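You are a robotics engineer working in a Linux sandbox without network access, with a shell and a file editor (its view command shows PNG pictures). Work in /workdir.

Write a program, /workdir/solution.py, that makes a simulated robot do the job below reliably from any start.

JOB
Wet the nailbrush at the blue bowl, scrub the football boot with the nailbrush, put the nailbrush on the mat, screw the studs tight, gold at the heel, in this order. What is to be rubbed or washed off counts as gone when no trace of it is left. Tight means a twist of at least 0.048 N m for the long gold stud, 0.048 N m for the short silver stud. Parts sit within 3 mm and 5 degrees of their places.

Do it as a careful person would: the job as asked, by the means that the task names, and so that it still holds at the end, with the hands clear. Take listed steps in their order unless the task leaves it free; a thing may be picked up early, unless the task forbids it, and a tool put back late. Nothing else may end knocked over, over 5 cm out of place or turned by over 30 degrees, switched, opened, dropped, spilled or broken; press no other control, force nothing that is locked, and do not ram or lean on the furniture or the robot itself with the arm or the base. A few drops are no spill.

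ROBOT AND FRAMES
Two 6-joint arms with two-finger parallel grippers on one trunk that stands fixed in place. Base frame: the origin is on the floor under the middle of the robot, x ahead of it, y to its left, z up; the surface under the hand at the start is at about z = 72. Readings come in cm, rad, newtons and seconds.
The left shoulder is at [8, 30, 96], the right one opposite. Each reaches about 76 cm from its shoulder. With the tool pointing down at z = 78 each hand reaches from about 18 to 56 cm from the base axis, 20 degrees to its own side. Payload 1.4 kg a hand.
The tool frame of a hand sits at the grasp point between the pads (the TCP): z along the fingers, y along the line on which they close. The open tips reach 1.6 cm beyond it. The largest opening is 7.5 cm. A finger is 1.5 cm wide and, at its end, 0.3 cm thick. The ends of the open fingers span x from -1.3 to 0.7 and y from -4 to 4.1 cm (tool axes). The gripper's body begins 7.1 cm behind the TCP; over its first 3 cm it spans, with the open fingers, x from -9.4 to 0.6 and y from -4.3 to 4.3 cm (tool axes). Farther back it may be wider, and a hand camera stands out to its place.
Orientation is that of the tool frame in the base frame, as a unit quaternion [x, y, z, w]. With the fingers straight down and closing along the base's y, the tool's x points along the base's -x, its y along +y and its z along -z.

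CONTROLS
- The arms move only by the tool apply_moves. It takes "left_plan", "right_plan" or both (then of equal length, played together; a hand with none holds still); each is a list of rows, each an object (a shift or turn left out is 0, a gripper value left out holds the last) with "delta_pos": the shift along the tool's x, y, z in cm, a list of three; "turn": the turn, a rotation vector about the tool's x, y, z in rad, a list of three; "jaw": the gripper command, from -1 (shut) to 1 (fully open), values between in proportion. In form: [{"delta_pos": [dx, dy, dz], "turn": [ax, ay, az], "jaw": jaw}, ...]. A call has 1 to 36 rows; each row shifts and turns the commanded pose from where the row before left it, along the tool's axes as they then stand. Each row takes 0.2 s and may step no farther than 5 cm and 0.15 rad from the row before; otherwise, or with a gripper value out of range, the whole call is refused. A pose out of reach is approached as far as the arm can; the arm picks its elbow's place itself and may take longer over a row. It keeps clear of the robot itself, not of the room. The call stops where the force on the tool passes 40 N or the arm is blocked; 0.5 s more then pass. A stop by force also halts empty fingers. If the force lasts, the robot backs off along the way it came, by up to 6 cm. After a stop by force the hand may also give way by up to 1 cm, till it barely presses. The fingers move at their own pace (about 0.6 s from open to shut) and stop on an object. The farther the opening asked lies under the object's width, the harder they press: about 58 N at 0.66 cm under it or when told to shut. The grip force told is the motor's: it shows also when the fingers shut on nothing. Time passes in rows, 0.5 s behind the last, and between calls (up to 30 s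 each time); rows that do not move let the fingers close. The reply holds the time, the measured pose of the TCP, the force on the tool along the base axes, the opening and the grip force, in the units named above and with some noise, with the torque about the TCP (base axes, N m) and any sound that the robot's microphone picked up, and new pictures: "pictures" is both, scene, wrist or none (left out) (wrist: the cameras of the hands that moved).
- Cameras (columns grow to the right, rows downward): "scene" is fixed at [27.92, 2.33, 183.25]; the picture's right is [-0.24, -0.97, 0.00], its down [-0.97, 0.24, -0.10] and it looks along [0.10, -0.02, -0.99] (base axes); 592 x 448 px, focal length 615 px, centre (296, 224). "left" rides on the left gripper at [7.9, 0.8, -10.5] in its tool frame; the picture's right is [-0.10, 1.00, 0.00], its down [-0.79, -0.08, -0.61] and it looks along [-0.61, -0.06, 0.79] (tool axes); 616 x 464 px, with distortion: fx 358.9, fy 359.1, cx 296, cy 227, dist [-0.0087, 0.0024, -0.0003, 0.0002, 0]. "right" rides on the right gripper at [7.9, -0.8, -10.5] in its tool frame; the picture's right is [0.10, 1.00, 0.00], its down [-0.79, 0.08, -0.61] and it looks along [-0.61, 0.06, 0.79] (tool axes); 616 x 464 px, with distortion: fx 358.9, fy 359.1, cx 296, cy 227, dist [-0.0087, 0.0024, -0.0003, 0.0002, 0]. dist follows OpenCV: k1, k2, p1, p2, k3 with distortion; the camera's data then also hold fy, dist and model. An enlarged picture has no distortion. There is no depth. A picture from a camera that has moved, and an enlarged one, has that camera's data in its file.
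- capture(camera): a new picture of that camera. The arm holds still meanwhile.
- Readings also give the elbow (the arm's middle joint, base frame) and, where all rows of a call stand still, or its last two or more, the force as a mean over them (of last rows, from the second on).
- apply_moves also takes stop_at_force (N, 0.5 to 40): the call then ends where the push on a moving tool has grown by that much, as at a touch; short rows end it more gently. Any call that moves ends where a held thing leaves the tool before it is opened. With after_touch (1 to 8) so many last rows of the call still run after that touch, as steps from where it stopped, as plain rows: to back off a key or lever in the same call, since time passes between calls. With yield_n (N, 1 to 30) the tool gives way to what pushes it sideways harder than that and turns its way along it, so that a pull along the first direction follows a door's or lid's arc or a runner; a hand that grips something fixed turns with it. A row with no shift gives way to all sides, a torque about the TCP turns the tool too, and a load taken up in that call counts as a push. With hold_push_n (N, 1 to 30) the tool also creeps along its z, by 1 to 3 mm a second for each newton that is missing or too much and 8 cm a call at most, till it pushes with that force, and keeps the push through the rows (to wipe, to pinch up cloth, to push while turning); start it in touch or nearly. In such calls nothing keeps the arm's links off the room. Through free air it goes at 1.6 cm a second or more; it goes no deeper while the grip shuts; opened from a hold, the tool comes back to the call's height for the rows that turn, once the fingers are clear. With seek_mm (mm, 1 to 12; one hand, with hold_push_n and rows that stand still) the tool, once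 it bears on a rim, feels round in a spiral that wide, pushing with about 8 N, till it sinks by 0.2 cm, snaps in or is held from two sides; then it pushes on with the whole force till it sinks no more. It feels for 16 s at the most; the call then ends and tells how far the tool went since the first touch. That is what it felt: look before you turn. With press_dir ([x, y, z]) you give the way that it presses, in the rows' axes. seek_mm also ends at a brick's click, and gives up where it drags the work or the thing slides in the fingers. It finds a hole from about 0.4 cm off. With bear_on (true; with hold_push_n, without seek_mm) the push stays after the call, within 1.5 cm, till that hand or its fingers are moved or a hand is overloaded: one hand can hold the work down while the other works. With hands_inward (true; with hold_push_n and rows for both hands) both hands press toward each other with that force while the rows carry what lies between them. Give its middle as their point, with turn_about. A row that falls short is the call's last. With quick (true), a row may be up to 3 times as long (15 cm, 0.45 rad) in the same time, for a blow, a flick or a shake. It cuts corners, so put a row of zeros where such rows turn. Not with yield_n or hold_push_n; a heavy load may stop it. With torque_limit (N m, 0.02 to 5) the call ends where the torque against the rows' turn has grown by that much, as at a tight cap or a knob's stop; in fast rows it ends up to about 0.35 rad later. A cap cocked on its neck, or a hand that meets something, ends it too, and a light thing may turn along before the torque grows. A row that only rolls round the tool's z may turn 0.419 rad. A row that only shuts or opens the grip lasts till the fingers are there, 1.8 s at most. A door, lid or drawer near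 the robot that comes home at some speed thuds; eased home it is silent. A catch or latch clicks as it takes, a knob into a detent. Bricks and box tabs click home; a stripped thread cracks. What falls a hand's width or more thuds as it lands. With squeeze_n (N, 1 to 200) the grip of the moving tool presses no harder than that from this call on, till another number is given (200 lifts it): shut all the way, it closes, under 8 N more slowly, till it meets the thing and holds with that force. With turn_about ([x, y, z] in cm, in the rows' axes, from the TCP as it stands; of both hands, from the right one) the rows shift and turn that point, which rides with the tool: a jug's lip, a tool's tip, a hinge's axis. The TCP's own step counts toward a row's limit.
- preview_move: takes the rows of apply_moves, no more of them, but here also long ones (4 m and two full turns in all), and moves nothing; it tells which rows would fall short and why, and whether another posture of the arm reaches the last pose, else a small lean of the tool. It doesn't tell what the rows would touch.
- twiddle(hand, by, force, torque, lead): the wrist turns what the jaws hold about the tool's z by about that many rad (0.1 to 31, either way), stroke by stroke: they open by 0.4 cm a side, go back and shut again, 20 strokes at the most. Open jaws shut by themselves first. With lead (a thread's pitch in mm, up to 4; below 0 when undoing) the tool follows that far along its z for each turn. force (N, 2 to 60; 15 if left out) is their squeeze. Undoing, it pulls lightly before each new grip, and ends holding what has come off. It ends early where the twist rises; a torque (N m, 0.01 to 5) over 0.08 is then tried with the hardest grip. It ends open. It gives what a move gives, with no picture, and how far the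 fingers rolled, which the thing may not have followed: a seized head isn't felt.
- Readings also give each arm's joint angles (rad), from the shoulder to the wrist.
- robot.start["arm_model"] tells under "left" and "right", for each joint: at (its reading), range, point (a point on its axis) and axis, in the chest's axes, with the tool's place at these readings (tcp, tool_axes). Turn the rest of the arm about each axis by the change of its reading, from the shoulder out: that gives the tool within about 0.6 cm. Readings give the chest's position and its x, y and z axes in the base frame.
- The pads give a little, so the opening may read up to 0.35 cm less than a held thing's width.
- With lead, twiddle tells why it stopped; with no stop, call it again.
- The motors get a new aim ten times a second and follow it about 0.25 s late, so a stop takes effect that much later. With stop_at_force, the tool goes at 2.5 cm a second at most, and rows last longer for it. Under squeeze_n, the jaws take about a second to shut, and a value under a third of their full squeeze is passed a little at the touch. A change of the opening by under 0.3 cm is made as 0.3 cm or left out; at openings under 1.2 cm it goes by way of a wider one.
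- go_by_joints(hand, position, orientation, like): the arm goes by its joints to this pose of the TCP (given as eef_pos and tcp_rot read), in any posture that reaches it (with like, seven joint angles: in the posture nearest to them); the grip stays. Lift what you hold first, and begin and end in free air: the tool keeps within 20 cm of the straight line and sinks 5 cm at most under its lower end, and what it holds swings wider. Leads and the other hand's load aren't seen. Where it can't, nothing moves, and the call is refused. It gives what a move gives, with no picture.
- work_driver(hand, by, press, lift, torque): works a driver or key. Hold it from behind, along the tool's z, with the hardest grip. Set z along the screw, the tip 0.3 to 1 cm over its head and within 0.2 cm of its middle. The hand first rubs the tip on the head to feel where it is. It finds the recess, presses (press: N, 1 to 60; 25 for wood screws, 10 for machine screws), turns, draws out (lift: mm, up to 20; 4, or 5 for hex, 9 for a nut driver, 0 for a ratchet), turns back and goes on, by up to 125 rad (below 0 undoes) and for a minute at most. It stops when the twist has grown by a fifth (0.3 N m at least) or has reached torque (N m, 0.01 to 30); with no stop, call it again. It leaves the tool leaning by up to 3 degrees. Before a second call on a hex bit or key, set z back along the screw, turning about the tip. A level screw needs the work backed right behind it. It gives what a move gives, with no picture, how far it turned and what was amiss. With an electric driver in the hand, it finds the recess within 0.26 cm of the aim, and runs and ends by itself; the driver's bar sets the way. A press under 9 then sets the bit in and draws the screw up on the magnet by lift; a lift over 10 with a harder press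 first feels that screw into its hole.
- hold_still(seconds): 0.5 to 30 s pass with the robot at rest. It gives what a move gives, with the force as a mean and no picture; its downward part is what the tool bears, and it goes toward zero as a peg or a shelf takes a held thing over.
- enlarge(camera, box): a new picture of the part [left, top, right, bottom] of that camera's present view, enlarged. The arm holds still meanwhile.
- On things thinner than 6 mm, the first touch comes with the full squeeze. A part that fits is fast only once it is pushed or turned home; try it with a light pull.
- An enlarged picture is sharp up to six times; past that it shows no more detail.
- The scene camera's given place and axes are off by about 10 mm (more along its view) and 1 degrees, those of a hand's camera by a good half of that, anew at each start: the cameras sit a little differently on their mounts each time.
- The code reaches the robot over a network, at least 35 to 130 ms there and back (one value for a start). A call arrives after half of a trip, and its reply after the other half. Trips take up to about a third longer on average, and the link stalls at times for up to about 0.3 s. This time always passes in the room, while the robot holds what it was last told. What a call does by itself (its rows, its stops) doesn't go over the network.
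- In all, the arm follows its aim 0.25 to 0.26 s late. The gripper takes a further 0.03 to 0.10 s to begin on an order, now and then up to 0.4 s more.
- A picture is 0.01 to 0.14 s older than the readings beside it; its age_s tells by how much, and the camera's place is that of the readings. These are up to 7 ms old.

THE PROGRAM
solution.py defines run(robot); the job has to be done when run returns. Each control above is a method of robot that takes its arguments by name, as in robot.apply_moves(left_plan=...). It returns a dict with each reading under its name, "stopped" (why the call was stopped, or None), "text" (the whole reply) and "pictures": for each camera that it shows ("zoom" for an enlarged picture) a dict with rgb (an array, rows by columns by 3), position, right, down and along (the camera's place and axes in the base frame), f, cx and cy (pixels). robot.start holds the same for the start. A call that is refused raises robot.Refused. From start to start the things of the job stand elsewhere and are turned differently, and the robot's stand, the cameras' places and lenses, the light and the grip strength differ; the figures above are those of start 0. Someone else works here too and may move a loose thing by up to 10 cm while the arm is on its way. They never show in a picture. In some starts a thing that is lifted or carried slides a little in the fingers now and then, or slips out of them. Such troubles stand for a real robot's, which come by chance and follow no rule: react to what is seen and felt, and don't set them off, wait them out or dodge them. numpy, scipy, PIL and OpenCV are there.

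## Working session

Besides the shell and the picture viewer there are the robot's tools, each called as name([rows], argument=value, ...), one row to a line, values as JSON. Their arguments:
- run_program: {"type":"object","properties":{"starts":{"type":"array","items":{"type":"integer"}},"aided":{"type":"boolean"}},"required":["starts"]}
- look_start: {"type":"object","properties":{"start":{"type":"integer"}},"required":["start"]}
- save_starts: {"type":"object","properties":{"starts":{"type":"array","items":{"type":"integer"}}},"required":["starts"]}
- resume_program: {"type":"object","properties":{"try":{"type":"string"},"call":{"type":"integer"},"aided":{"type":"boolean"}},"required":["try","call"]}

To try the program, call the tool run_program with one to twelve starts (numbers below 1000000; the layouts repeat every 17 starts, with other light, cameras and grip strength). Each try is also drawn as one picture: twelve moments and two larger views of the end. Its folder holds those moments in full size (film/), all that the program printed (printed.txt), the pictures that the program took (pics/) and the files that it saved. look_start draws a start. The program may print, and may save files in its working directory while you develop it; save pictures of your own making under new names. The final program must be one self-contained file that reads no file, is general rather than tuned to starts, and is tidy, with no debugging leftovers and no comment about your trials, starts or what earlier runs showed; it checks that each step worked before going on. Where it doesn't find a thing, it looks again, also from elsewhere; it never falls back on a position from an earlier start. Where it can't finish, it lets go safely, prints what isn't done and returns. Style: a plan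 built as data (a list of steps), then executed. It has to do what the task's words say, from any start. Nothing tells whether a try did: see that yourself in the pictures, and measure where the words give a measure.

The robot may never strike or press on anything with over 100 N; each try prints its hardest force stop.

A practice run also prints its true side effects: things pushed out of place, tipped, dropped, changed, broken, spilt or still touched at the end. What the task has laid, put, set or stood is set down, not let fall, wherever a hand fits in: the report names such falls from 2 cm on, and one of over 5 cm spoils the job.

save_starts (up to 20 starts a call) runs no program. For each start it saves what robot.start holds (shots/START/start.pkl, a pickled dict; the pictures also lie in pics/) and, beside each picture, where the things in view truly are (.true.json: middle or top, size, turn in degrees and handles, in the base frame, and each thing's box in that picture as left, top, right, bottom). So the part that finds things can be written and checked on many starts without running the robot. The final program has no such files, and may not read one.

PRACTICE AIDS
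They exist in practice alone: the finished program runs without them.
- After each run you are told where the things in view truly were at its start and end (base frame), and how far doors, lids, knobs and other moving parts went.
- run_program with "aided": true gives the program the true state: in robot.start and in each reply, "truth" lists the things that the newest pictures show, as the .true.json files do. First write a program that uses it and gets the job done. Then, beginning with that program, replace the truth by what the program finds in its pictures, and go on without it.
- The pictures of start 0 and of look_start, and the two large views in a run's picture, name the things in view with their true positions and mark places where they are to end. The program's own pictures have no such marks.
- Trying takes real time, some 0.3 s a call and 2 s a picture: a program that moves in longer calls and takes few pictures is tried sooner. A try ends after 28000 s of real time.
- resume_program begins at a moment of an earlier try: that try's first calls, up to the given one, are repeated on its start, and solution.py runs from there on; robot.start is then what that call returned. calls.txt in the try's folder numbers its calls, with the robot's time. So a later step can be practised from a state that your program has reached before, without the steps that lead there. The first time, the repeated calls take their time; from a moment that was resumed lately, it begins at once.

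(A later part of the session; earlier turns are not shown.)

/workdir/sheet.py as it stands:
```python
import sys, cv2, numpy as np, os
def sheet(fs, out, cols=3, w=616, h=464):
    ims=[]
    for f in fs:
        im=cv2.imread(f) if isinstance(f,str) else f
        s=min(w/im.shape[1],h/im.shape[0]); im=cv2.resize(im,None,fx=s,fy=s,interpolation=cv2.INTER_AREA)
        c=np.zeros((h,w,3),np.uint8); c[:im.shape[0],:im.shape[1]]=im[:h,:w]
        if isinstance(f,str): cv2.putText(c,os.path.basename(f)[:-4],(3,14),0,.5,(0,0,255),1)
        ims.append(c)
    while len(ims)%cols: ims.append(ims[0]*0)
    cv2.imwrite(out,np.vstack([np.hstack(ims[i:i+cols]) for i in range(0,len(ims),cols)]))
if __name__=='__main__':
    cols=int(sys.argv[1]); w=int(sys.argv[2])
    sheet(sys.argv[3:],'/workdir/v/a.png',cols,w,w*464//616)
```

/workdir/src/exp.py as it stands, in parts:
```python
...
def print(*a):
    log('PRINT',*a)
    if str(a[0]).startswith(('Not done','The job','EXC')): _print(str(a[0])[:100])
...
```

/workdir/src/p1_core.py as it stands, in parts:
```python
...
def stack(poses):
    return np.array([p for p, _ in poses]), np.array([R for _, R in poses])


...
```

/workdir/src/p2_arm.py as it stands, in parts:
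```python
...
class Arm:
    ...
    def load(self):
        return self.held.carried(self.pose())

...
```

run_program(starts=[153,154,155,156,157,158,159,160,161,162,163,164])

```text
start 153: the program ran to its end; ended at 2649 s after 1302 calls; force stops 0; side effects: none; picture: runs/033_start153/film.png
truly, at the start (base frame, cm): nailbrush middle [37.1, -24.2, 74.1], turned 94.0 degrees; blue bowl middle [54.9, -23.9, 74.5], turned -18.0 degrees; football boot middle [50.0, 9.0, 82.0], turned -90.0 degrees; mat top [36.5, -25.0, 72.3], turned -90.0 degrees; long gold stud middle [40.4, 15.7, 74.1], turned -122.0 degrees; long gold stud middle [28.1, 5.3, 72.8], turned 9.0 degrees; short silver stud middle [35.8, 26.9, 73.9], turned 66.0 degrees; short silver stud middle [37.5, 11.5, 74.3], turned -39.0 degrees; short silver stud middle [41.5, 4.5, 73.9], turned 89.0 degrees; short silver stud middle [42.5, -9.2, 73.9], turned 153.0 degrees; iron shoe last middle [50.0, 9.0, 79.0], turned -90.0 degrees; small green work board middle [45.0, 9.0, 72.9], turned -90.0 degrees; leaflet middle [80.9, 43.5, 85.3], turned -90.0 degrees
truly, at the end (base frame, cm): nailbrush middle [36.2, -25.4, 74.1], turned -70.0 degrees; blue bowl middle [54.9, -23.9, 74.5], turned -18.0 degrees; football boot middle [50.0, 9.1, 82.0], turned -90.0 degrees; mat top [36.5, -25.0, 72.3], turned -90.0 degrees; long gold stud middle [52.0, 18.8, 87.1], turned 20.0 degrees; long gold stud middle [47.9, 18.8, 87.1], turned 35.0 degrees; short silver stud middle [47.0, 0.6, 86.9], turned -124.0 degrees; short silver stud middle [47.0, 6.3, 86.9], turned 121.0 degrees; short silver stud middle [53.3, 6.3, 86.9], turned -115.0 degrees; short silver stud middle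 [52.5, 0.6, 86.9], turned -62.0 degrees
The job is done.

start 154: the program ran to its end; ended at 2605 s after 1247 calls; force stops 0; side effects: none; picture: runs/033_start154/film.png
truly, at the start (base frame, cm): nailbrush middle [31.9, -20.1, 74.1], turned 90.0 degrees; blue bowl middle [54.4, -24.8, 74.5], turned -122.0 degrees; football boot middle [50.0, 14.0, 82.0], turned -90.0 degrees; mat top [36.5, -20.0, 72.3], turned -90.0 degrees; long gold stud middle [32.5, 24.6, 74.1], turned -175.0 degrees; long gold stud middle [32.5, 12.6, 74.1], turned -98.0 degrees; short silver stud middle [42.7, 31.4, 73.9], turned 116.0 degrees; short silver stud middle [40.4, 21.9, 73.9], turned 146.0 degrees; short silver stud middle [32.6, 3.8, 73.9], turned 123.0 degrees; iron shoe last middle [50.0, 14.0, 79.0], turned -90.0 degrees; small green work board middle [45.0, 14.0, 72.9], turned -90.0 degrees
truly, at the end (base frame, cm): nailbrush middle [36.4, -19.6, 74.1], turned -90.0 degrees; blue bowl middle [54.4, -24.8, 74.5], turned -122.0 degrees; football boot middle [49.7, 14.0, 82.0], turned -91.0 degrees; mat top [36.5, -20.0, 72.3], turned -90.0 degrees; long gold stud middle [47.8, 23.8, 87.1], turned 22.0 degrees; long gold stud middle [51.9, 23.7, 87.1], turned 142.0 degrees; short silver stud middle [52.2, 5.5, 86.9], turned -118.0 degrees; short silver stud middle [46.8, 11.3, 86.9], turned -83.0 degrees; short silver stud middle [53.1, 11.2, 86.9], turned -157.0 degrees; short silver stud middle [46.7, 5.6, 86.9], turned -120.0 degrees
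screw a silver stud tight in the near toe socket: the hand has drifted off the stud
The job is done.

start 155: the program ran to its end; ended at 2680 s after 1381 calls; force stops 1, the hardest at 40 N; side effects: none; picture: runs/033_start155/film.png
truly, at the start (base frame, cm): nailbrush middle [42.3, -8.2, 74.1], turned 34.0 degrees; blue bowl middle [71.9, -10.8, 74.5], turned 80.0 degrees; football boot middle [60.0, 24.0, 82.0], turned -90.0 degrees; mat top [46.5, -10.0, 72.3], turned -90.0 degrees; long gold stud middle [42.9, 33.0, 74.1], turned 57.0 degrees; long gold stud middle [51.4, 22.9, 74.1], turned -152.0 degrees; short silver stud middle [49.2, 42.2, 73.9], turned 137.0 degrees; short silver stud middle [44.8, 25.6, 73.9], turned -148.0 degrees; short silver stud middle [40.8, 18.9, 73.0], turned 118.0 degrees; short silver stud middle [49.6, 7.4, 73.9], turned 40.0 degrees; small green work board middle [55.0, 24.0, 72.9], turned -90.0 degrees; iron shoe last middle [60.0, 24.0, 79.0], turned -90.0 degrees
truly, at the end (base frame, cm): nailbrush middle [46.0, -9.6, 74.1], turned -1.0 degrees; blue bowl middle [71.9, -10.8, 74.5], turned 80.0 degrees; football boot middle [60.1, 24.0, 82.0], turned -90.0 degrees; mat top [46.5, -10.0, 72.3], turned -90.0 degrees; long gold stud middle [62.1, 33.7, 87.1], turned -145.0 degrees; long gold stud middle [58.0, 33.7, 87.1], turned 35.0 degrees; short silver stud middle [57.1, 15.5, 86.9], turned -119.0 degrees; short silver stud middle [63.4, 21.1, 86.9], turned 22.0 degrees; short silver stud middle [57.1, 21.2, 86.9], turned -99.0 degrees; short silver stud middle [62.6, 15.4, 86.9], turned -165.0 degrees
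screw a silver stud tight in the far toe socket: stopped in row 2 (left hand): the force on the tool passed its limit at 40 N (the readings are from after the stop); the commanded pose is now the measured one
screw a gold stud tight in the near heel socket: the stud does not get tight
The job is done.

start 156: the program ran to its end; ended at 2464 s after 1164 calls; force stops 0; side effects: none; picture: runs/033_start156/film.png
truly, at the start (base frame, cm): nailbrush middle [38.0, -23.5, 74.1], turned 91.0 degrees; blue bowl middle [58.7, -20.3, 74.5], turned -5.0 degrees; football boot middle [50.0, 14.0, 82.0], turned -90.0 degrees; mat top [36.5, -20.0, 72.3], turned -90.0 degrees; long gold stud middle [33.5, 24.5, 73.8], turned -76.0 degrees; long gold stud middle [40.5, 8.6, 74.1], turned -23.0 degrees; short silver stud middle [35.3, 30.7, 73.9], turned -113.0 degrees; short silver stud middle [39.5, 19.3, 73.9], turned 62.0 degrees; short silver stud middle [35.4, 2.2, 73.8], turned 48.0 degrees; short silver stud middle [48.4, -1.2, 73.9], turned -46.0 degrees; iron shoe last middle [50.0, 14.0, 79.0], turned -90.0 degrees; small green work board middle [45.0, 14.0, 72.9], turned -90.0 degrees
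truly, at the end (base frame, cm): nailbrush middle [36.5, -19.3, 74.1], turned -101.0 degrees; blue bowl middle [58.7, -20.3, 74.5], turned -5.0 degrees; football boot middle [50.3, 13.9, 82.0], turned -91.0 degrees; mat top [36.5, -20.0, 72.3], turned -90.0 degrees; long gold stud middle [48.3, 23.6, 87.1], turned 172.0 degrees; long gold stud middle [52.4, 23.6, 87.1], turned 143.0 degrees; short silver stud middle [52.8, 5.4, 86.9], turned 63.0 degrees; short silver stud middle [47.3, 11.1, 86.9], turned 156.0 degrees; short silver stud middle [53.6, 11.1, 86.9], turned -52.0 degrees; short silver stud middle [47.3, 5.4, 86.9], turned 28.0 degrees
The job is done.

start 157: the program ran to its end; ended at 2585 s after 1312 calls; force stops 0; side effects: none; picture: runs/033_start157/film.png
truly, at the start (base frame, cm): nailbrush middle [42.9, -14.5, 74.1], turned -25.0 degrees; blue bowl middle [70.3, -14.5, 74.5], turned -104.0 degrees; football boot middle [60.0, 19.0, 82.0], turned -90.0 degrees; mat top [46.5, -15.0, 72.3], turned -90.0 degrees; long gold stud middle [52.2, 33.4, 74.1], turned -178.0 degrees; long gold stud middle [44.9, 15.6, 74.1], turned 124.0 degrees; short silver stud middle [37.1, 38.7, 72.8], turned 124.0 degrees; short silver stud middle [45.2, 22.2, 73.9], turned 110.0 degrees; short silver stud middle [47.5, 11.5, 74.3], turned -22.0 degrees; short silver stud middle [44.2, 5.9, 73.9], turned 123.0 degrees; small green work board middle [55.0, 19.0, 72.9], turned -90.0 degrees; iron shoe last middle [60.0, 19.0, 79.0], turned -90.0 degrees
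truly, at the end (base frame, cm): nailbrush middle [46.1, -15.5, 74.1], turned 100.0 degrees; blue bowl middle [70.3, -14.5, 74.5], turned -104.0 degrees; football boot middle [60.2, 19.1, 82.0], turned -90.0 degrees; mat top [46.5, -15.0, 72.3], turned -90.0 degrees; long gold stud middle [62.2, 28.8, 87.1], turned -30.0 degrees; long gold stud middle [58.1, 28.8, 87.1], turned -91.0 degrees; short silver stud middle [57.2, 16.3, 86.9], turned -136.0 degrees; short silver stud middle [62.7, 10.6, 86.9], turned -113.0 degrees; short silver stud middle [63.5, 16.3, 86.9], turned 133.0 degrees; short silver stud middle [57.2, 10.6, 86.9], turned -139.0 degrees
The job is done.

start 158: the program ran to its end; ended at 2750 s after 1365 calls; force stops 0; side effects: none; picture: runs/033_start158/film.png
truly, at the start (base frame, cm): nailbrush middle [35.1, -18.9, 74.1], turned 28.0 degrees; blue bowl middle [51.5, -18.5, 74.5], turned 93.0 degrees; football boot middle [50.0, 14.0, 82.0], turned -90.0 degrees; mat top [36.5, -20.0, 72.3], turned -90.0 degrees; long gold stud middle [32.2, 24.1, 74.1], turned -54.0 degrees; long gold stud middle [39.8, 8.4, 74.1], turned 130.0 degrees; short silver stud middle [36.3, 29.4, 73.9], turned 139.0 degrees; short silver stud middle [40.3, 20.3, 73.7], turned 79.0 degrees; short silver stud middle [32.7, 6.8, 73.9], turned -57.0 degrees; short silver stud middle [41.9, 1.4, 73.9], turned -159.0 degrees; iron shoe last middle [50.0, 14.0, 79.0], turned -90.0 degrees; small green work board middle [45.0, 14.0, 72.9], turned -90.0 degrees
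truly, at the end (base frame, cm): nailbrush middle [36.1, -19.3, 74.1], turned -111.0 degrees; blue bowl middle [51.5, -18.5, 74.5], turned 93.0 degrees; football boot middle [50.2, 13.9, 82.0], turned -90.0 degrees; mat top [36.5, -20.0, 72.3], turned -90.0 degrees; long gold stud middle [52.2, 23.6, 87.1], turned 23.0 degrees; long gold stud middle [48.1, 23.6, 87.1], turned -98.0 degrees; short silver stud middle [53.6, 11.1, 86.9], turned 156.0 degrees; short silver stud middle [47.3, 11.1, 86.9], turned -85.0 degrees; short silver stud middle [52.8, 5.4, 86.9], turned 123.0 degrees; short silver stud middle [47.3, 5.4, 86.9], turned -60.0 degrees
The job is done.

start 159: the program ran to its end; ended at 2640 s after 1298 calls; force stops 0; side effects: none; picture: runs/033_start159/film.png
truly, at the start (base frame, cm): nailbrush middle [46.8, -19.3, 74.1], turned 119.0 degrees; blue bowl middle [62.5, -22.9, 74.5], turned -143.0 degrees; football boot middle [55.0, 14.0, 82.0], turned -90.0 degrees; mat top [41.5, -20.0, 72.3], turned -90.0 degrees; long gold stud middle [35.0, 19.6, 72.8], turned 99.0 degrees; long gold stud middle [39.0, 11.7, 74.1], turned 87.0 degrees; short silver stud middle [38.3, 27.0, 73.9], turned 23.0 degrees; short silver stud middle [42.5, 16.5, 74.3], turned -39.0 degrees; short silver stud middle [34.8, 6.8, 72.9], turned -121.0 degrees; short silver stud middle [41.4, -2.5, 73.9], turned -140.0 degrees; iron shoe last middle [55.0, 14.0, 79.0], turned -90.0 degrees; small green work board middle [50.0, 14.0, 72.9], turned -90.0 degrees
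truly, at the end (base frame, cm): nailbrush middle [41.0, -18.9, 74.1], turned -80.0 degrees; blue bowl middle [62.5, -22.9, 74.5], turned -143.0 degrees; football boot middle [55.1, 13.9, 82.0], turned -91.0 degrees; mat top [41.5, -20.0, 72.3], turned -90.0 degrees; long gold stud middle [53.2, 23.6, 87.1], turned -6.0 degrees; long gold stud middle [57.3, 23.6, 87.1], turned -156.0 degrees; short silver stud middle [57.5, 5.4, 86.9], turned 120.0 degrees; short silver stud middle [52.0, 5.5, 86.9], turned 122.0 degrees; short silver stud middle [58.4, 11.1, 86.9], turned -79.0 degrees; short silver stud middle [52.1, 11.2, 86.9], turned -8.0 degrees
screw a silver stud tight in the far toe socket: the stud is not where it was
screw a gold stud tight in the near heel socket: the hand has drifted off the stud
The job is done.

start 160: the program ran to its end; ended at 2676 s after 1253 calls; force stops 0; side effects: none; picture: runs/033_start160/film.png
truly, at the start (base frame, cm): nailbrush middle [31.2, -10.4, 74.1], turned -70.0 degrees; blue bowl middle [51.6, -13.8, 74.5], turned 90.0 degrees; football boot middle [50.0, 19.0, 82.0], turned -90.0 degrees; mat top [36.5, -15.0, 72.3], turned -90.0 degrees; long gold stud middle [37.5, 26.5, 74.5], turned -90.0 degrees; long gold stud middle [33.4, 16.3, 74.1], turned -130.0 degrees; short silver stud middle [28.8, 34.4, 73.0], turned 55.0 degrees; short silver stud middle [40.0, 18.0, 73.9], turned 82.0 degrees; short silver stud middle [30.9, 10.9, 73.0], turned -142.0 degrees; short silver stud middle [36.2, -0.3, 73.9], turned 11.0 degrees; iron shoe last middle [50.0, 19.0, 79.0], turned -90.0 degrees; small green work board middle [45.0, 19.0, 72.9], turned -90.0 degrees
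truly, at the end (base frame, cm): nailbrush middle [35.9, -14.0, 74.1], turned 70.0 degrees; blue bowl middle [51.6, -13.8, 74.5], turned 90.0 degrees; football boot middle [50.3, 19.0, 82.0], turned -90.0 degrees; mat top [36.5, -15.0, 72.3], turned -90.0 degrees; long gold stud middle [48.2, 28.7, 87.1], turned 90.0 degrees; long gold stud middle [52.3, 28.7, 87.1], turned 90.0 degrees; short silver stud middle [47.4, 16.2, 86.9], turned -19.0 degrees; short silver stud middle [47.4, 10.5, 86.9], turned -145.0 degrees; short silver stud middle [53.7, 16.2, 86.9], turned -46.0 degrees; short silver stud middle [52.9, 10.5, 86.9], turned -172.0 degrees
scrub the boot: the brush has slid in the fingers
screw a gold stud tight in the near heel socket: the hand has drifted off the stud
The job is done.

start 161: the program ran to its end; ended at 2325 s after 1070 calls; force stops 0; side effects: none; picture: runs/033_start161/film.png
truly, at the start (base frame, cm): nailbrush middle [33.8, -25.6, 74.1], turned 159.0 degrees; blue bowl middle [53.2, -28.6, 74.5], turned 167.0 degrees; football boot middle [50.0, 9.0, 82.0], turned -90.0 degrees; mat top [36.5, -25.0, 72.3], turned -90.0 degrees; long gold stud middle [42.1, 14.1, 74.1], turned -19.0 degrees; long gold stud middle [33.4, 7.5, 74.1], turned 151.0 degrees; short silver stud middle [30.5, 17.4, 73.0], turned 116.0 degrees; short silver stud middle [33.7, 12.5, 73.9], turned 63.0 degrees; short silver stud middle [30.8, -1.6, 73.0], turned 59.0 degrees; short silver stud middle [34.4, -4.0, 73.9], turned 67.0 degrees; iron shoe last middle [50.0, 9.0, 79.0], turned -90.0 degrees; small green work board middle [45.0, 9.0, 72.9], turned -90.0 degrees; leaflet middle [80.9, 43.5, 85.3], turned -90.0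 degrees
truly, at the end (base frame, cm): nailbrush middle [36.6, -26.9, 74.1], turned 119.0 degrees; blue bowl middle [53.2, -28.6, 74.5], turned 167.0 degrees; football boot middle [50.1, 9.0, 82.0], turned -90.0 degrees; mat top [36.5, -25.0, 72.3], turned -90.0 degrees; long gold stud middle [52.2, 18.7, 87.1], turned 138.0 degrees; long gold stud middle [48.1, 18.7, 87.1], turned -45.0 degrees; short silver stud middle [53.5, 6.2, 86.9], turned -98.0 degrees; short silver stud middle [52.6, 0.5, 86.9], turned -136.0 degrees; short silver stud middle [47.2, 6.2, 86.9], turned -29.0 degrees; short silver stud middle [47.1, 0.5, 86.9], turned -125.0 degrees
The job is done.

start 162: the program ran to its end; ended at 2638 s after 1343 calls; force stops 0; side effects: none; picture: runs/033_start162/film.png
truly, at the start (base frame, cm): nailbrush middle [49.9, -21.1, 74.1], turned -95.0 degrees; blue bowl middle [67.5, -19.1, 74.5], turned -146.0 degrees; football boot middle [60.0, 14.0, 82.0], turned -90.0 degrees; mat top [46.5, -20.0, 72.3], turned -90.0 degrees; long gold stud middle [43.1, 19.2, 74.1], turned 49.0 degrees; long gold stud middle [40.9, 11.9, 73.2], turned -125.0 degrees; short silver stud middle [42.2, 31.0, 73.9], turned 104.0 degrees; short silver stud middle [44.7, 14.3, 73.7], turned 96.0 degrees; short silver stud middle [52.0, 9.0, 73.9], turned 109.0 degrees; short silver stud middle [42.4, 1.5, 73.9], turned -145.0 degrees; small green work board middle [55.0, 14.0, 72.9], turned -90.0 degrees; iron shoe last middle [60.0, 14.0, 79.0], turned -90.0 degrees
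truly, at the end (base frame, cm): nailbrush middle [45.9, -19.8, 74.1], turned 138.0 degrees; blue bowl middle [67.5, -19.1, 74.5], turned -146.0 degrees; football boot middle [60.2, 14.0, 82.0], turned -90.0 degrees; mat top [46.5, -20.0, 72.3], turned -90.0 degrees; long gold stud middle [62.3, 23.7, 87.1], turned -156.0 degrees; long gold stud middle [58.2, 23.7, 87.1], turned 23.0 degrees; short silver stud middle [57.2, 5.5, 86.9], turned -116.0 degrees; short silver stud middle [57.2, 11.2, 86.9], turned 42.0 degrees; short silver stud middle [62.7, 5.5, 86.9], turned -5.0 degrees; short silver stud middle [63.5, 11.2, 86.9], turned -3.0 degrees
screw a silver stud tight in the far toe socket: the stud has slid in the fingers
screw a silver stud tight in the far toe socket: the stud has slid in the fingers
screw a silver stud tight in the far toe socket: the stud has slid in the fingers
The job is done.

start 163: the program ran to its end; ended at 2783 s after 1450 calls; force stops 0; side effects: none; picture: runs/033_start163/film.png
truly, at the start (base frame, cm): nailbrush middle [44.0, -20.1, 74.1], turned -69.0 degrees; blue bowl middle [58.6, -23.8, 74.5], turned -49.0 degrees; football boot middle [60.0, 9.0, 82.0], turned -90.0 degrees; mat top [46.5, -25.0, 72.3], turned -90.0 degrees; long gold stud middle [39.4, 16.0, 72.8], turned -117.0 degrees; long gold stud middle [51.6, 4.3, 74.1], turned -42.0 degrees; short silver stud middle [37.4, 30.5, 72.8], turned 27.0 degrees; short silver stud middle [51.7, 11.3, 73.9], turned 140.0 degrees; short silver stud middle [42.9, 1.0, 73.9], turned -115.0 degrees; short silver stud middle [48.3, -7.5, 73.9], turned 60.0 degrees; small green work board middle [55.0, 9.0, 72.9], turned -90.0 degrees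; iron shoe last middle [60.0, 9.0, 79.0], turned -90.0 degrees
truly, at the end (base frame, cm): nailbrush middle [45.8, -25.4, 74.1], turned -111.0 degrees; blue bowl middle [58.6, -23.8, 74.5], turned -49.0 degrees; football boot middle [60.3, 9.1, 82.0], turned -90.0 degrees; mat top [46.5, -25.0, 72.3], turned -90.0 degrees; long gold stud middle [58.3, 18.9, 87.1], turned -131.0 degrees; long gold stud middle [62.4, 18.8, 87.1], turned 30.0 degrees; short silver stud middle [57.4, 6.4, 86.9], turned 154.0 degrees; short silver stud middle [63.7, 6.3, 86.9], turned 136.0 degrees; short silver stud middle [62.8, 0.6, 86.9], turned 44.0 degrees; short silver stud middle [57.3, 0.7, 86.9], turned -118.0 degrees
The job is done.

start 164: the program ran to its end; ended at 2843 s after 1344 calls; force stops 0; side effects: none; picture: runs/033_start164/film.png
truly, at the start (base frame, cm): nailbrush middle [34.8, -30.1, 74.1], turned 14.0 degrees; blue bowl middle [51.3, -22.0, 74.5], turned 88.0 degrees; football boot middle [50.0, 9.0, 82.0], turned -90.0 degrees; mat top [36.5, -25.0, 72.3], turned -90.0 degrees; long gold stud middle [29.7, 18.5, 72.9], turned 67.0 degrees; long gold stud middle [33.2, 4.1, 74.1], turned -130.0 degrees; short silver stud middle [40.9, 21.5, 73.9], turned -79.0 degrees; short silver stud middle [39.7, 11.8, 73.8], turned 56.0 degrees; short silver stud middle [42.0, -3.5, 73.9], turned 89.0 degrees; short silver stud middle [37.3, -10.4, 73.9], turned 137.0 degrees; iron shoe last middle [50.0, 9.0, 79.0], turned -90.0 degrees; small green work board middle [45.0, 9.0, 72.9], turned -90.0 degrees; leaflet middle [80.9, 43.5, 85.3], turned -90.0 degrees
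truly, at the end (base frame, cm): nailbrush middle [36.5, -25.6, 74.1], turned -70.0 degrees; blue bowl middle [51.3, -22.1, 74.5], turned 88.0 degrees; football boot middle [50.3, 8.9, 82.0], turned -90.0 degrees; mat top [36.5, -25.0, 72.3], turned -90.0 degrees; long gold stud middle [48.3, 18.6, 87.1], turned 105.0 degrees; long gold stud middle [52.4, 18.6, 87.1], turned 77.0 degrees; short silver stud middle [47.4, 0.4, 86.9], turned 53.0 degrees; short silver stud middle [53.7, 6.1, 86.9], turned 154.0 degrees; short silver stud middle [47.4, 6.1, 86.9], turned 152.0 degrees; short silver stud middle [52.9, 0.4, 86.9], turned -62.0 degrees
screw a silver stud tight in the near toe socket: stopped in row 12 (left hand): the held thing left the tool; the commanded pose is now the measured one
screw a silver stud tight in the far middle socket: the stud is not where it was
The job is done.
```

```bash
cd /workdir; cp solution.py bak/solution_033.py; ls runs/033_start153 runs/033_start153/film; python3 - <<'EOF'
from PIL import Image
im=Image.open('/workdir/runs/033_start153/film.png'); print(im.size)
EOF
```

```text
runs/033_start153:
calls.txt
film
film.png
pics
printed.txt
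solution.py

runs/033_start153/film:
00_0s.png
01_51s.png
02_135s.png
03_231s.png
04_362s.png
05_693s.png
06_858s.png
07_1172s.png
08_1444s.png
09_1779s.png
10_2434s.png
11_2649s.png
(1280, 1000)
```

View /workdir/runs/033_start155/film.png

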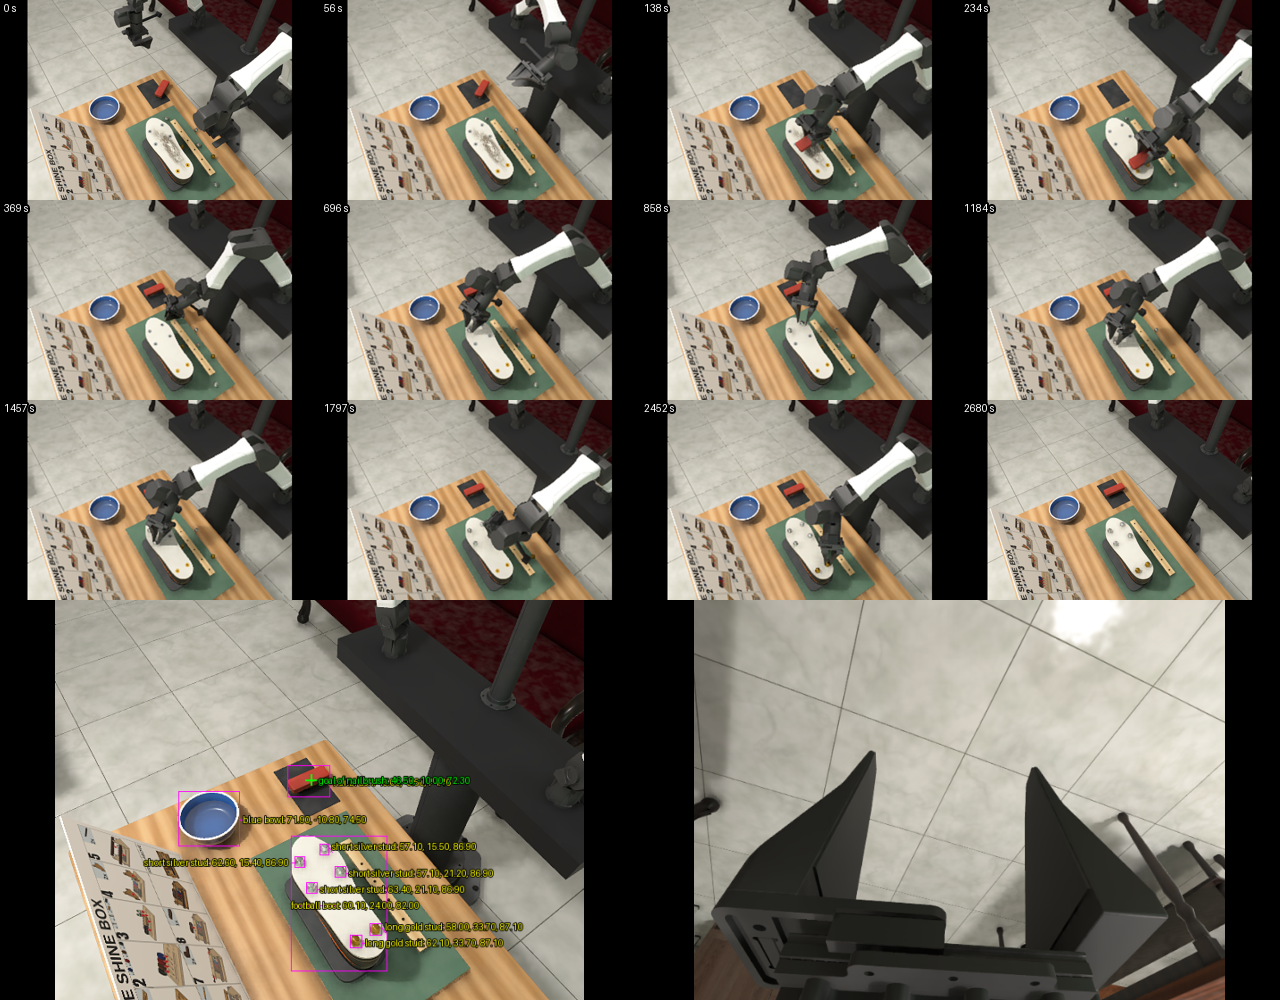

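```bash
cd /workdir; cat > /tmp/soles.py <<'EOF'
import sys,glob,json,re,numpy as np,cv2,pickle
from PIL import Image
BOOT={0:(50,9),1:(50,14),2:(60,24),3:(50,14),4:(60,19),5:(50,14),6:(55,14),7:(50,19),8:(50,9),9:(60,14),10:(60,9),11:(50,9),12:(55,19),13:(60,19),14:(55,14),15:(45,19),16:(50,19)}
ims=[]
for run in sorted(glob.glob('/workdir/runs/%s_start*'%sys.argv[1])):
    n=int(run.split('start')[-1]); b=np.array([*BOOT[n%17],86.4]); best=None
    times={int(l.split()[0]):float(l.split()[1]) for l in open(run+'/calls.txt') if l.split() and l.split()[0].isdigit()}
    for f in sorted(glob.glob(run+'/pics/*_left.json'),key=lambda f:int(f.split('/')[-1].split('_')[0])):
        k=int(f.split('/')[-1].split('_')[0])
        if times.get(k,0)<200: continue
        d=json.load(open(f)); p=np.array(d['position']); R=np.array([d['right'],d['down'],d['along']]).T
        x,y=np.meshgrid(np.arange(-8,8,.04),np.arange(-16,16,.04),indexing='ij')
        P=(np.stack([b[0]+x,b[1]+y,0*x+b[2]],-1)-p)@R; u=(P[...,0]/P[...,2]*d['f']+d['cx']).astype('f'); v=(P[...,1]/P[...,2]*d['f']+d['cy']).astype('f')
        if P[...,2].min()<3: continue
        im=cv2.remap(np.array(Image.open(f[:-5]+'.png').convert('RGB')),u,v,cv2.INTER_CUBIC)
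        white=((im.min(2)>140)&(im.max(2).astype(int)-im.min(2)<45)).mean(); red=((im[...,0].astype(int)-im[...,1]>70)&(im[...,1]<90)).mean()
        s=white-5*red-0.003*np.linalg.norm(p-b)
        if best is None or s>best[0]: best=s,im,k
    im=best[1].copy(); cv2.putText(im,'%d t%.0f'%(n,times[best[2]]),(4,22),0,.7,(255,0,0),2); ims.append(cv2.resize(im,None,fx=.8,fy=.8,interpolation=cv2.INTER_AREA))
while len(ims)%3: ims.append(0*ims[0])
Image.fromarray(np.vstack([np.hstack(ims[i:i+3]) for i in range(0,len(ims),3)])).save('/workdir/v/a.png')
EOF
python3 /tmp/soles.py 033
```

```text
(no output)
```

View /workdir/v/a.png

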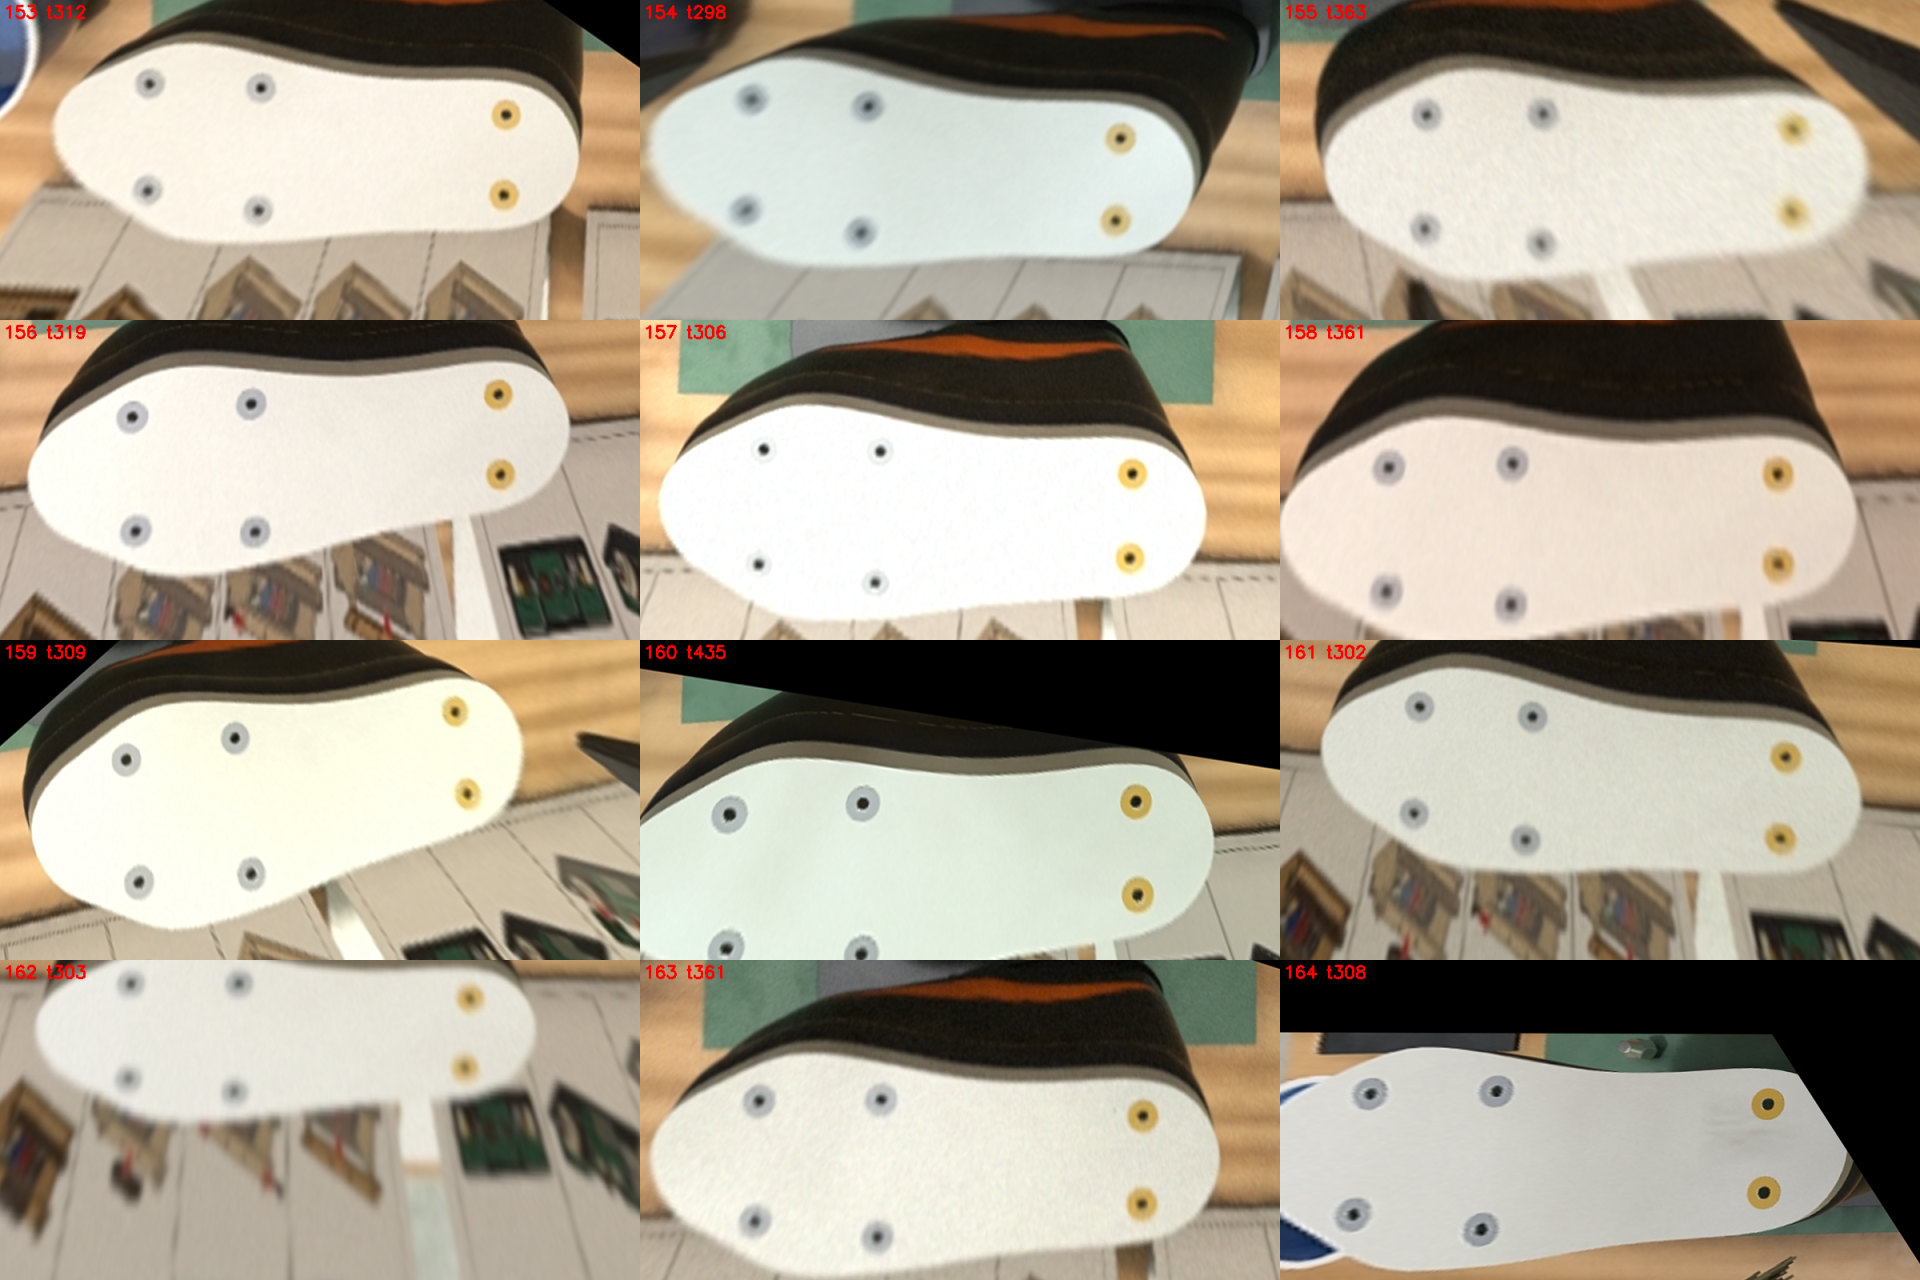

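```bash
cd /workdir; python3 - <<'EOF'
import glob
run='/workdir/runs/033_start164'
times={int(l.split()[0]):float(l.split()[1]) for l in open(run+'/calls.txt') if l.split() and l.split()[0].isdigit()}
fs=sorted(glob.glob(run+'/pics/*.png'),key=lambda f:int(f.split('/')[-1].split('_')[0]))
sel=[f for f in fs if 200<times.get(int(f.split('/')[-1].split('_')[0]),0)<640]
print([(f.split('/')[-1][:-4],int(times[int(f.split('/')[-1].split('_')[0])])) for f in sel])
import subprocess; subprocess.run(['python3','sheet.py','8','280']+sel[:64])
EOF
```

```text
[('104_left', 200), ('107_left', 203), ('110_left', 207), ('111_left', 210), ('113_left', 211), ('124_left', 262), ('126_zoom', 264), ('128_zoom', 266), ('131_zoom', 289), ('133_zoom', 305), ('134_left', 307), ('136_left', 308), ('147_left', 325), ('149_zoom', 328), ('151_zoom', 332), ('152_left', 332), ('155_left', 340), ('165_left', 355), ('166_left', 356), ('168_left', 359), ('171_left', 361), ('179_left', 375), ('181_left', 376), ('184_left', 383), ('186_left', 384), ('188_left', 387), ('189_zoom', 388), ('191_left', 390), ('193_left', 391), ('196_left', 395), ('198_left', 396), ('201_left', 398), ('202_zoom', 399), ('203_zoom', 400), ('204_zoom', 400), ('205_zoom', 404), ('206_zoom', 405), ('207_zoom', 407), ('209_zoom', 411), ('212_zoom', 413), ('214_left', 415), ('215_zoom', 416), ('220_zoom', 420), ('227_zoom', 427), ('232_zoom', 438), ('236_zoom', 443), ('239_zoom', 449), ('243_zoom', 453), ('248_zoom', 466), ('249_zoom', 469), ('253_zoom', 479), ('259_zoom', 496), ('265_zoom', 513), ('270_zoom', 529), ('276_zoom', 548), ('280_zoom', 562), ('291_zoom', 592), ('302_zoom', 621)]
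```

View /workdir/v/a.png

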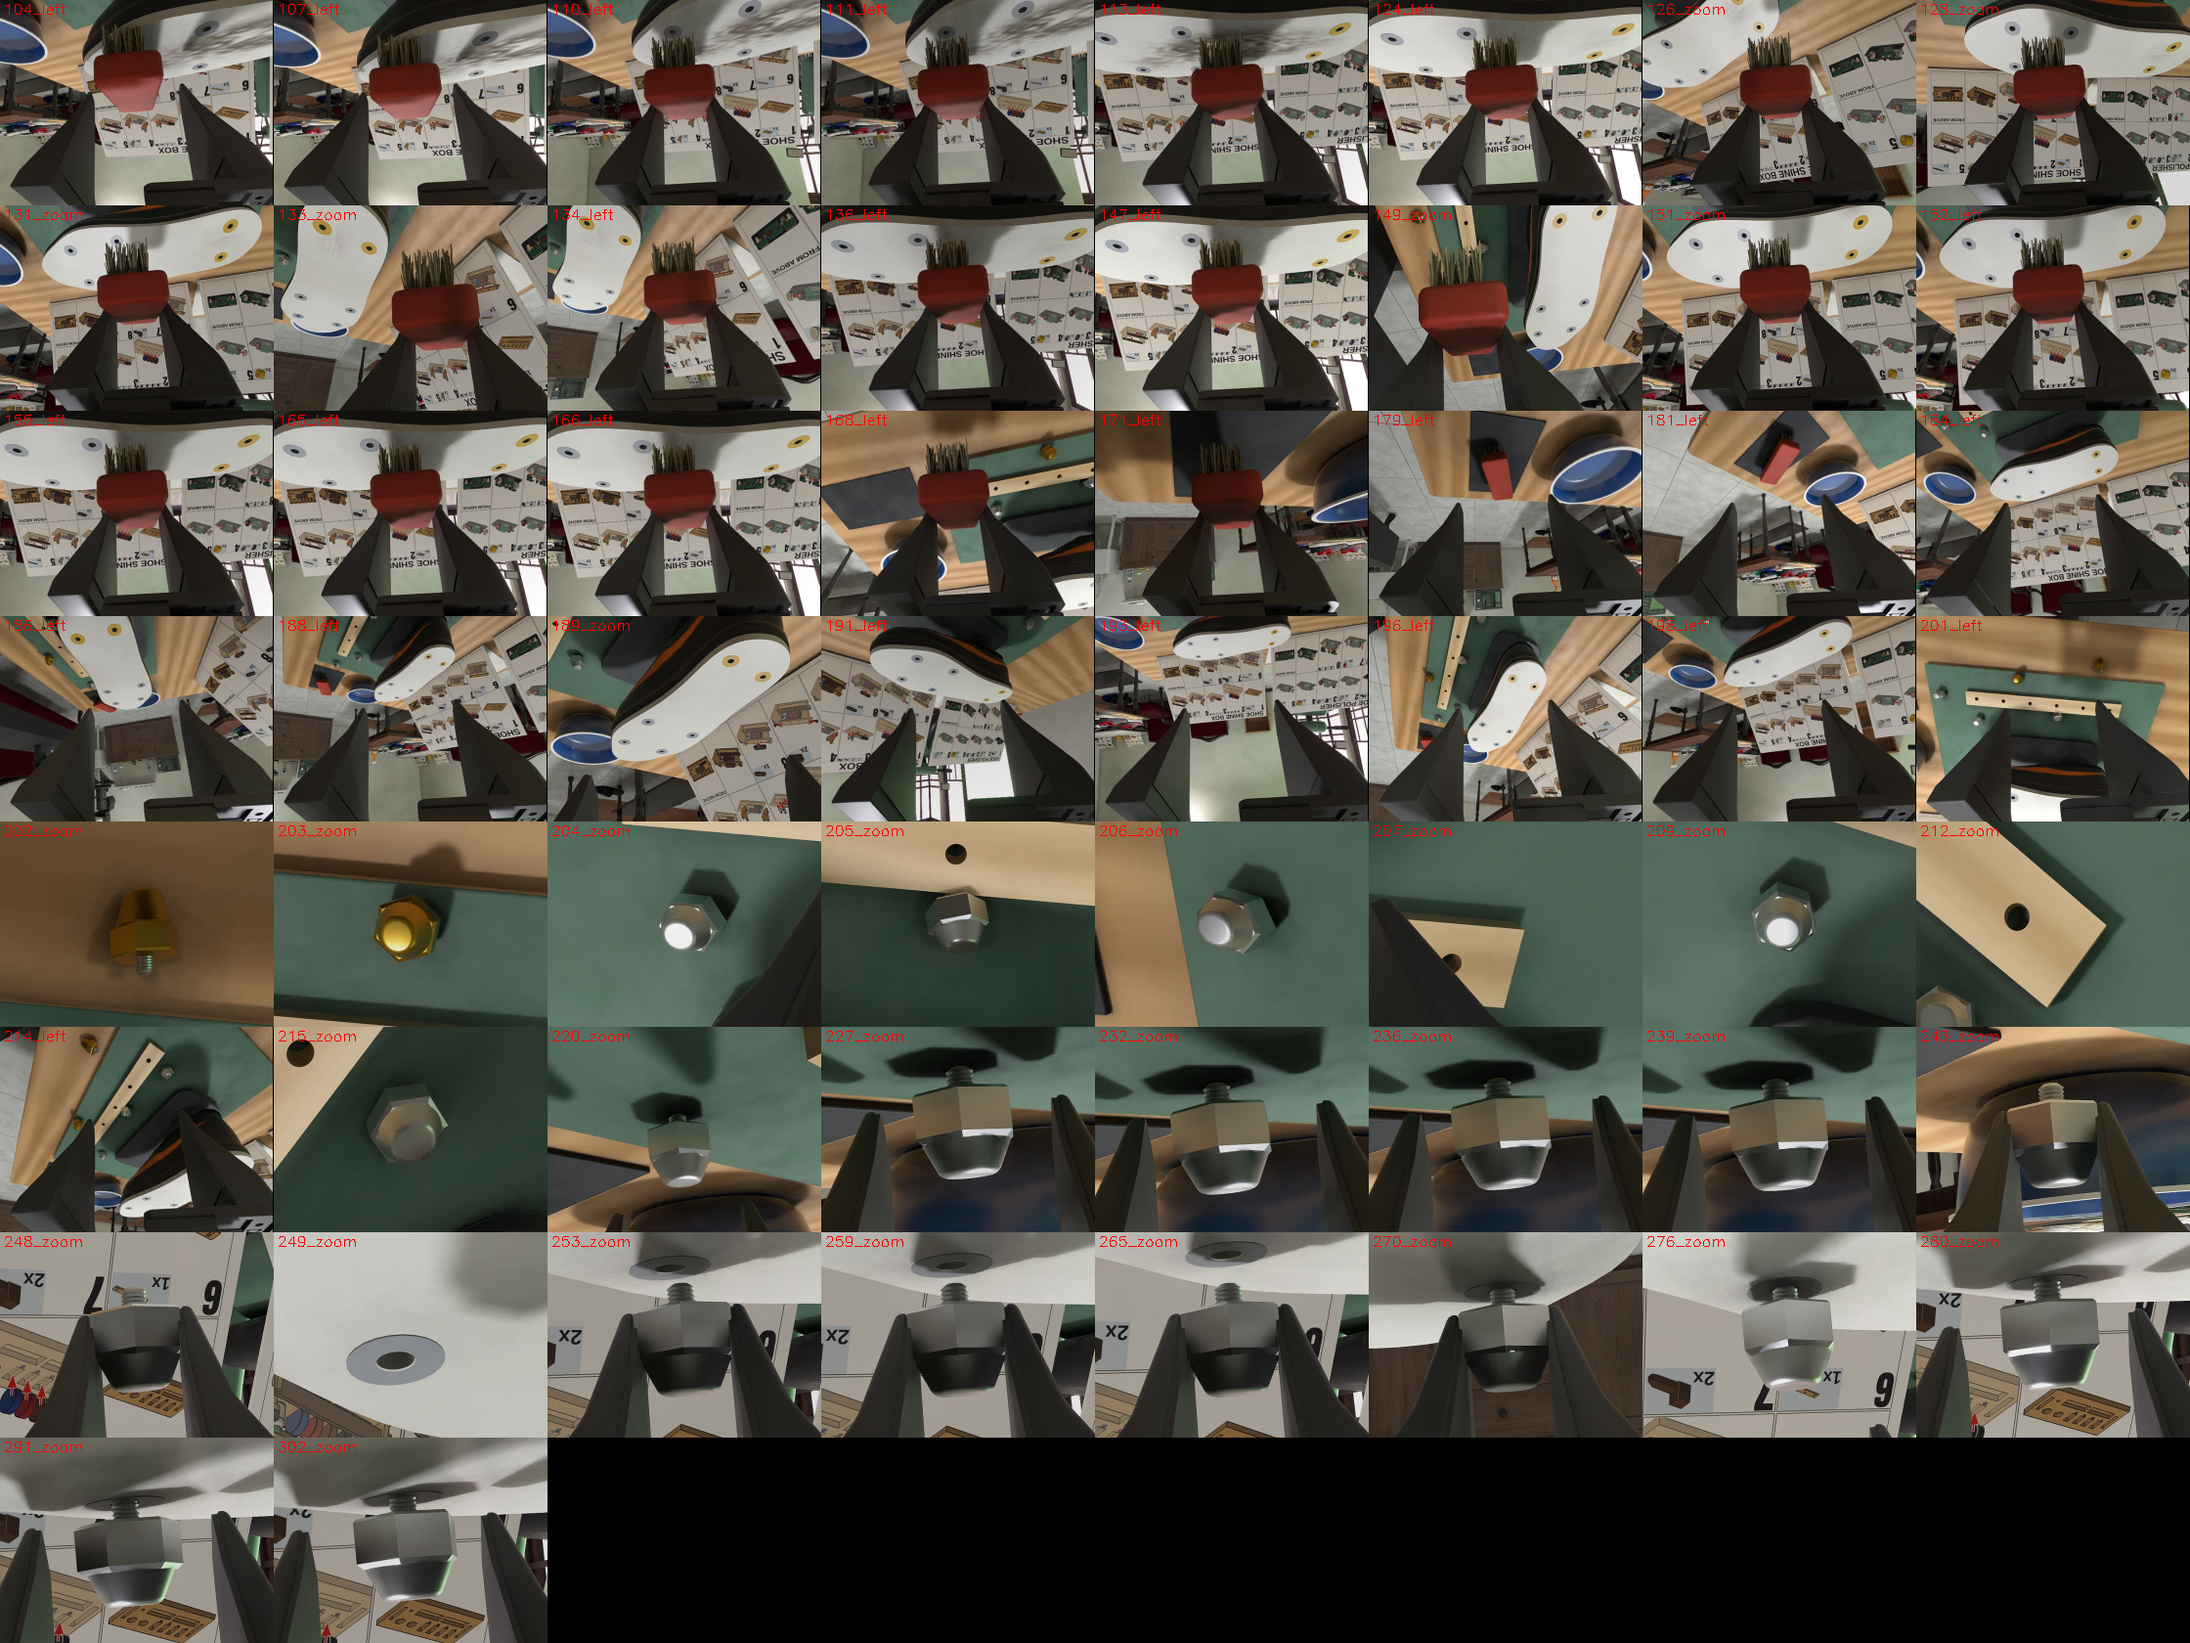

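```bash
cd /workdir; python3 - <<'EOF'
import numpy as np,cv2
from PIL import Image
ims=[]
for f in ('134_left','149_zoom','186_left','189_zoom'):
    a=np.array(Image.open('/workdir/runs/033_start164/pics/%s.png'%f).convert('L')).astype('f')
    a=cv2.GaussianBlur(a,(0,0),.8); d=a-cv2.medianBlur(a.astype(np.uint8),41)
    im=np.clip(128+8*d,0,255).astype(np.uint8); cv2.putText(im,f,(4,20),0,.7,255,2); ims.append(im)
Image.fromarray(np.vstack([np.hstack(ims[:2]),np.hstack(ims[2:])])).save('/workdir/v/a.png')
EOF
```

```text
Traceback (most recent call last):
  File "<stdin>", line 8, in <module>
ValueError: all the input array dimensions except for the concatenation axis must match exactly, but along dimension 0, the array at index 0 has size 464 and the array at index 1 has size 462
```

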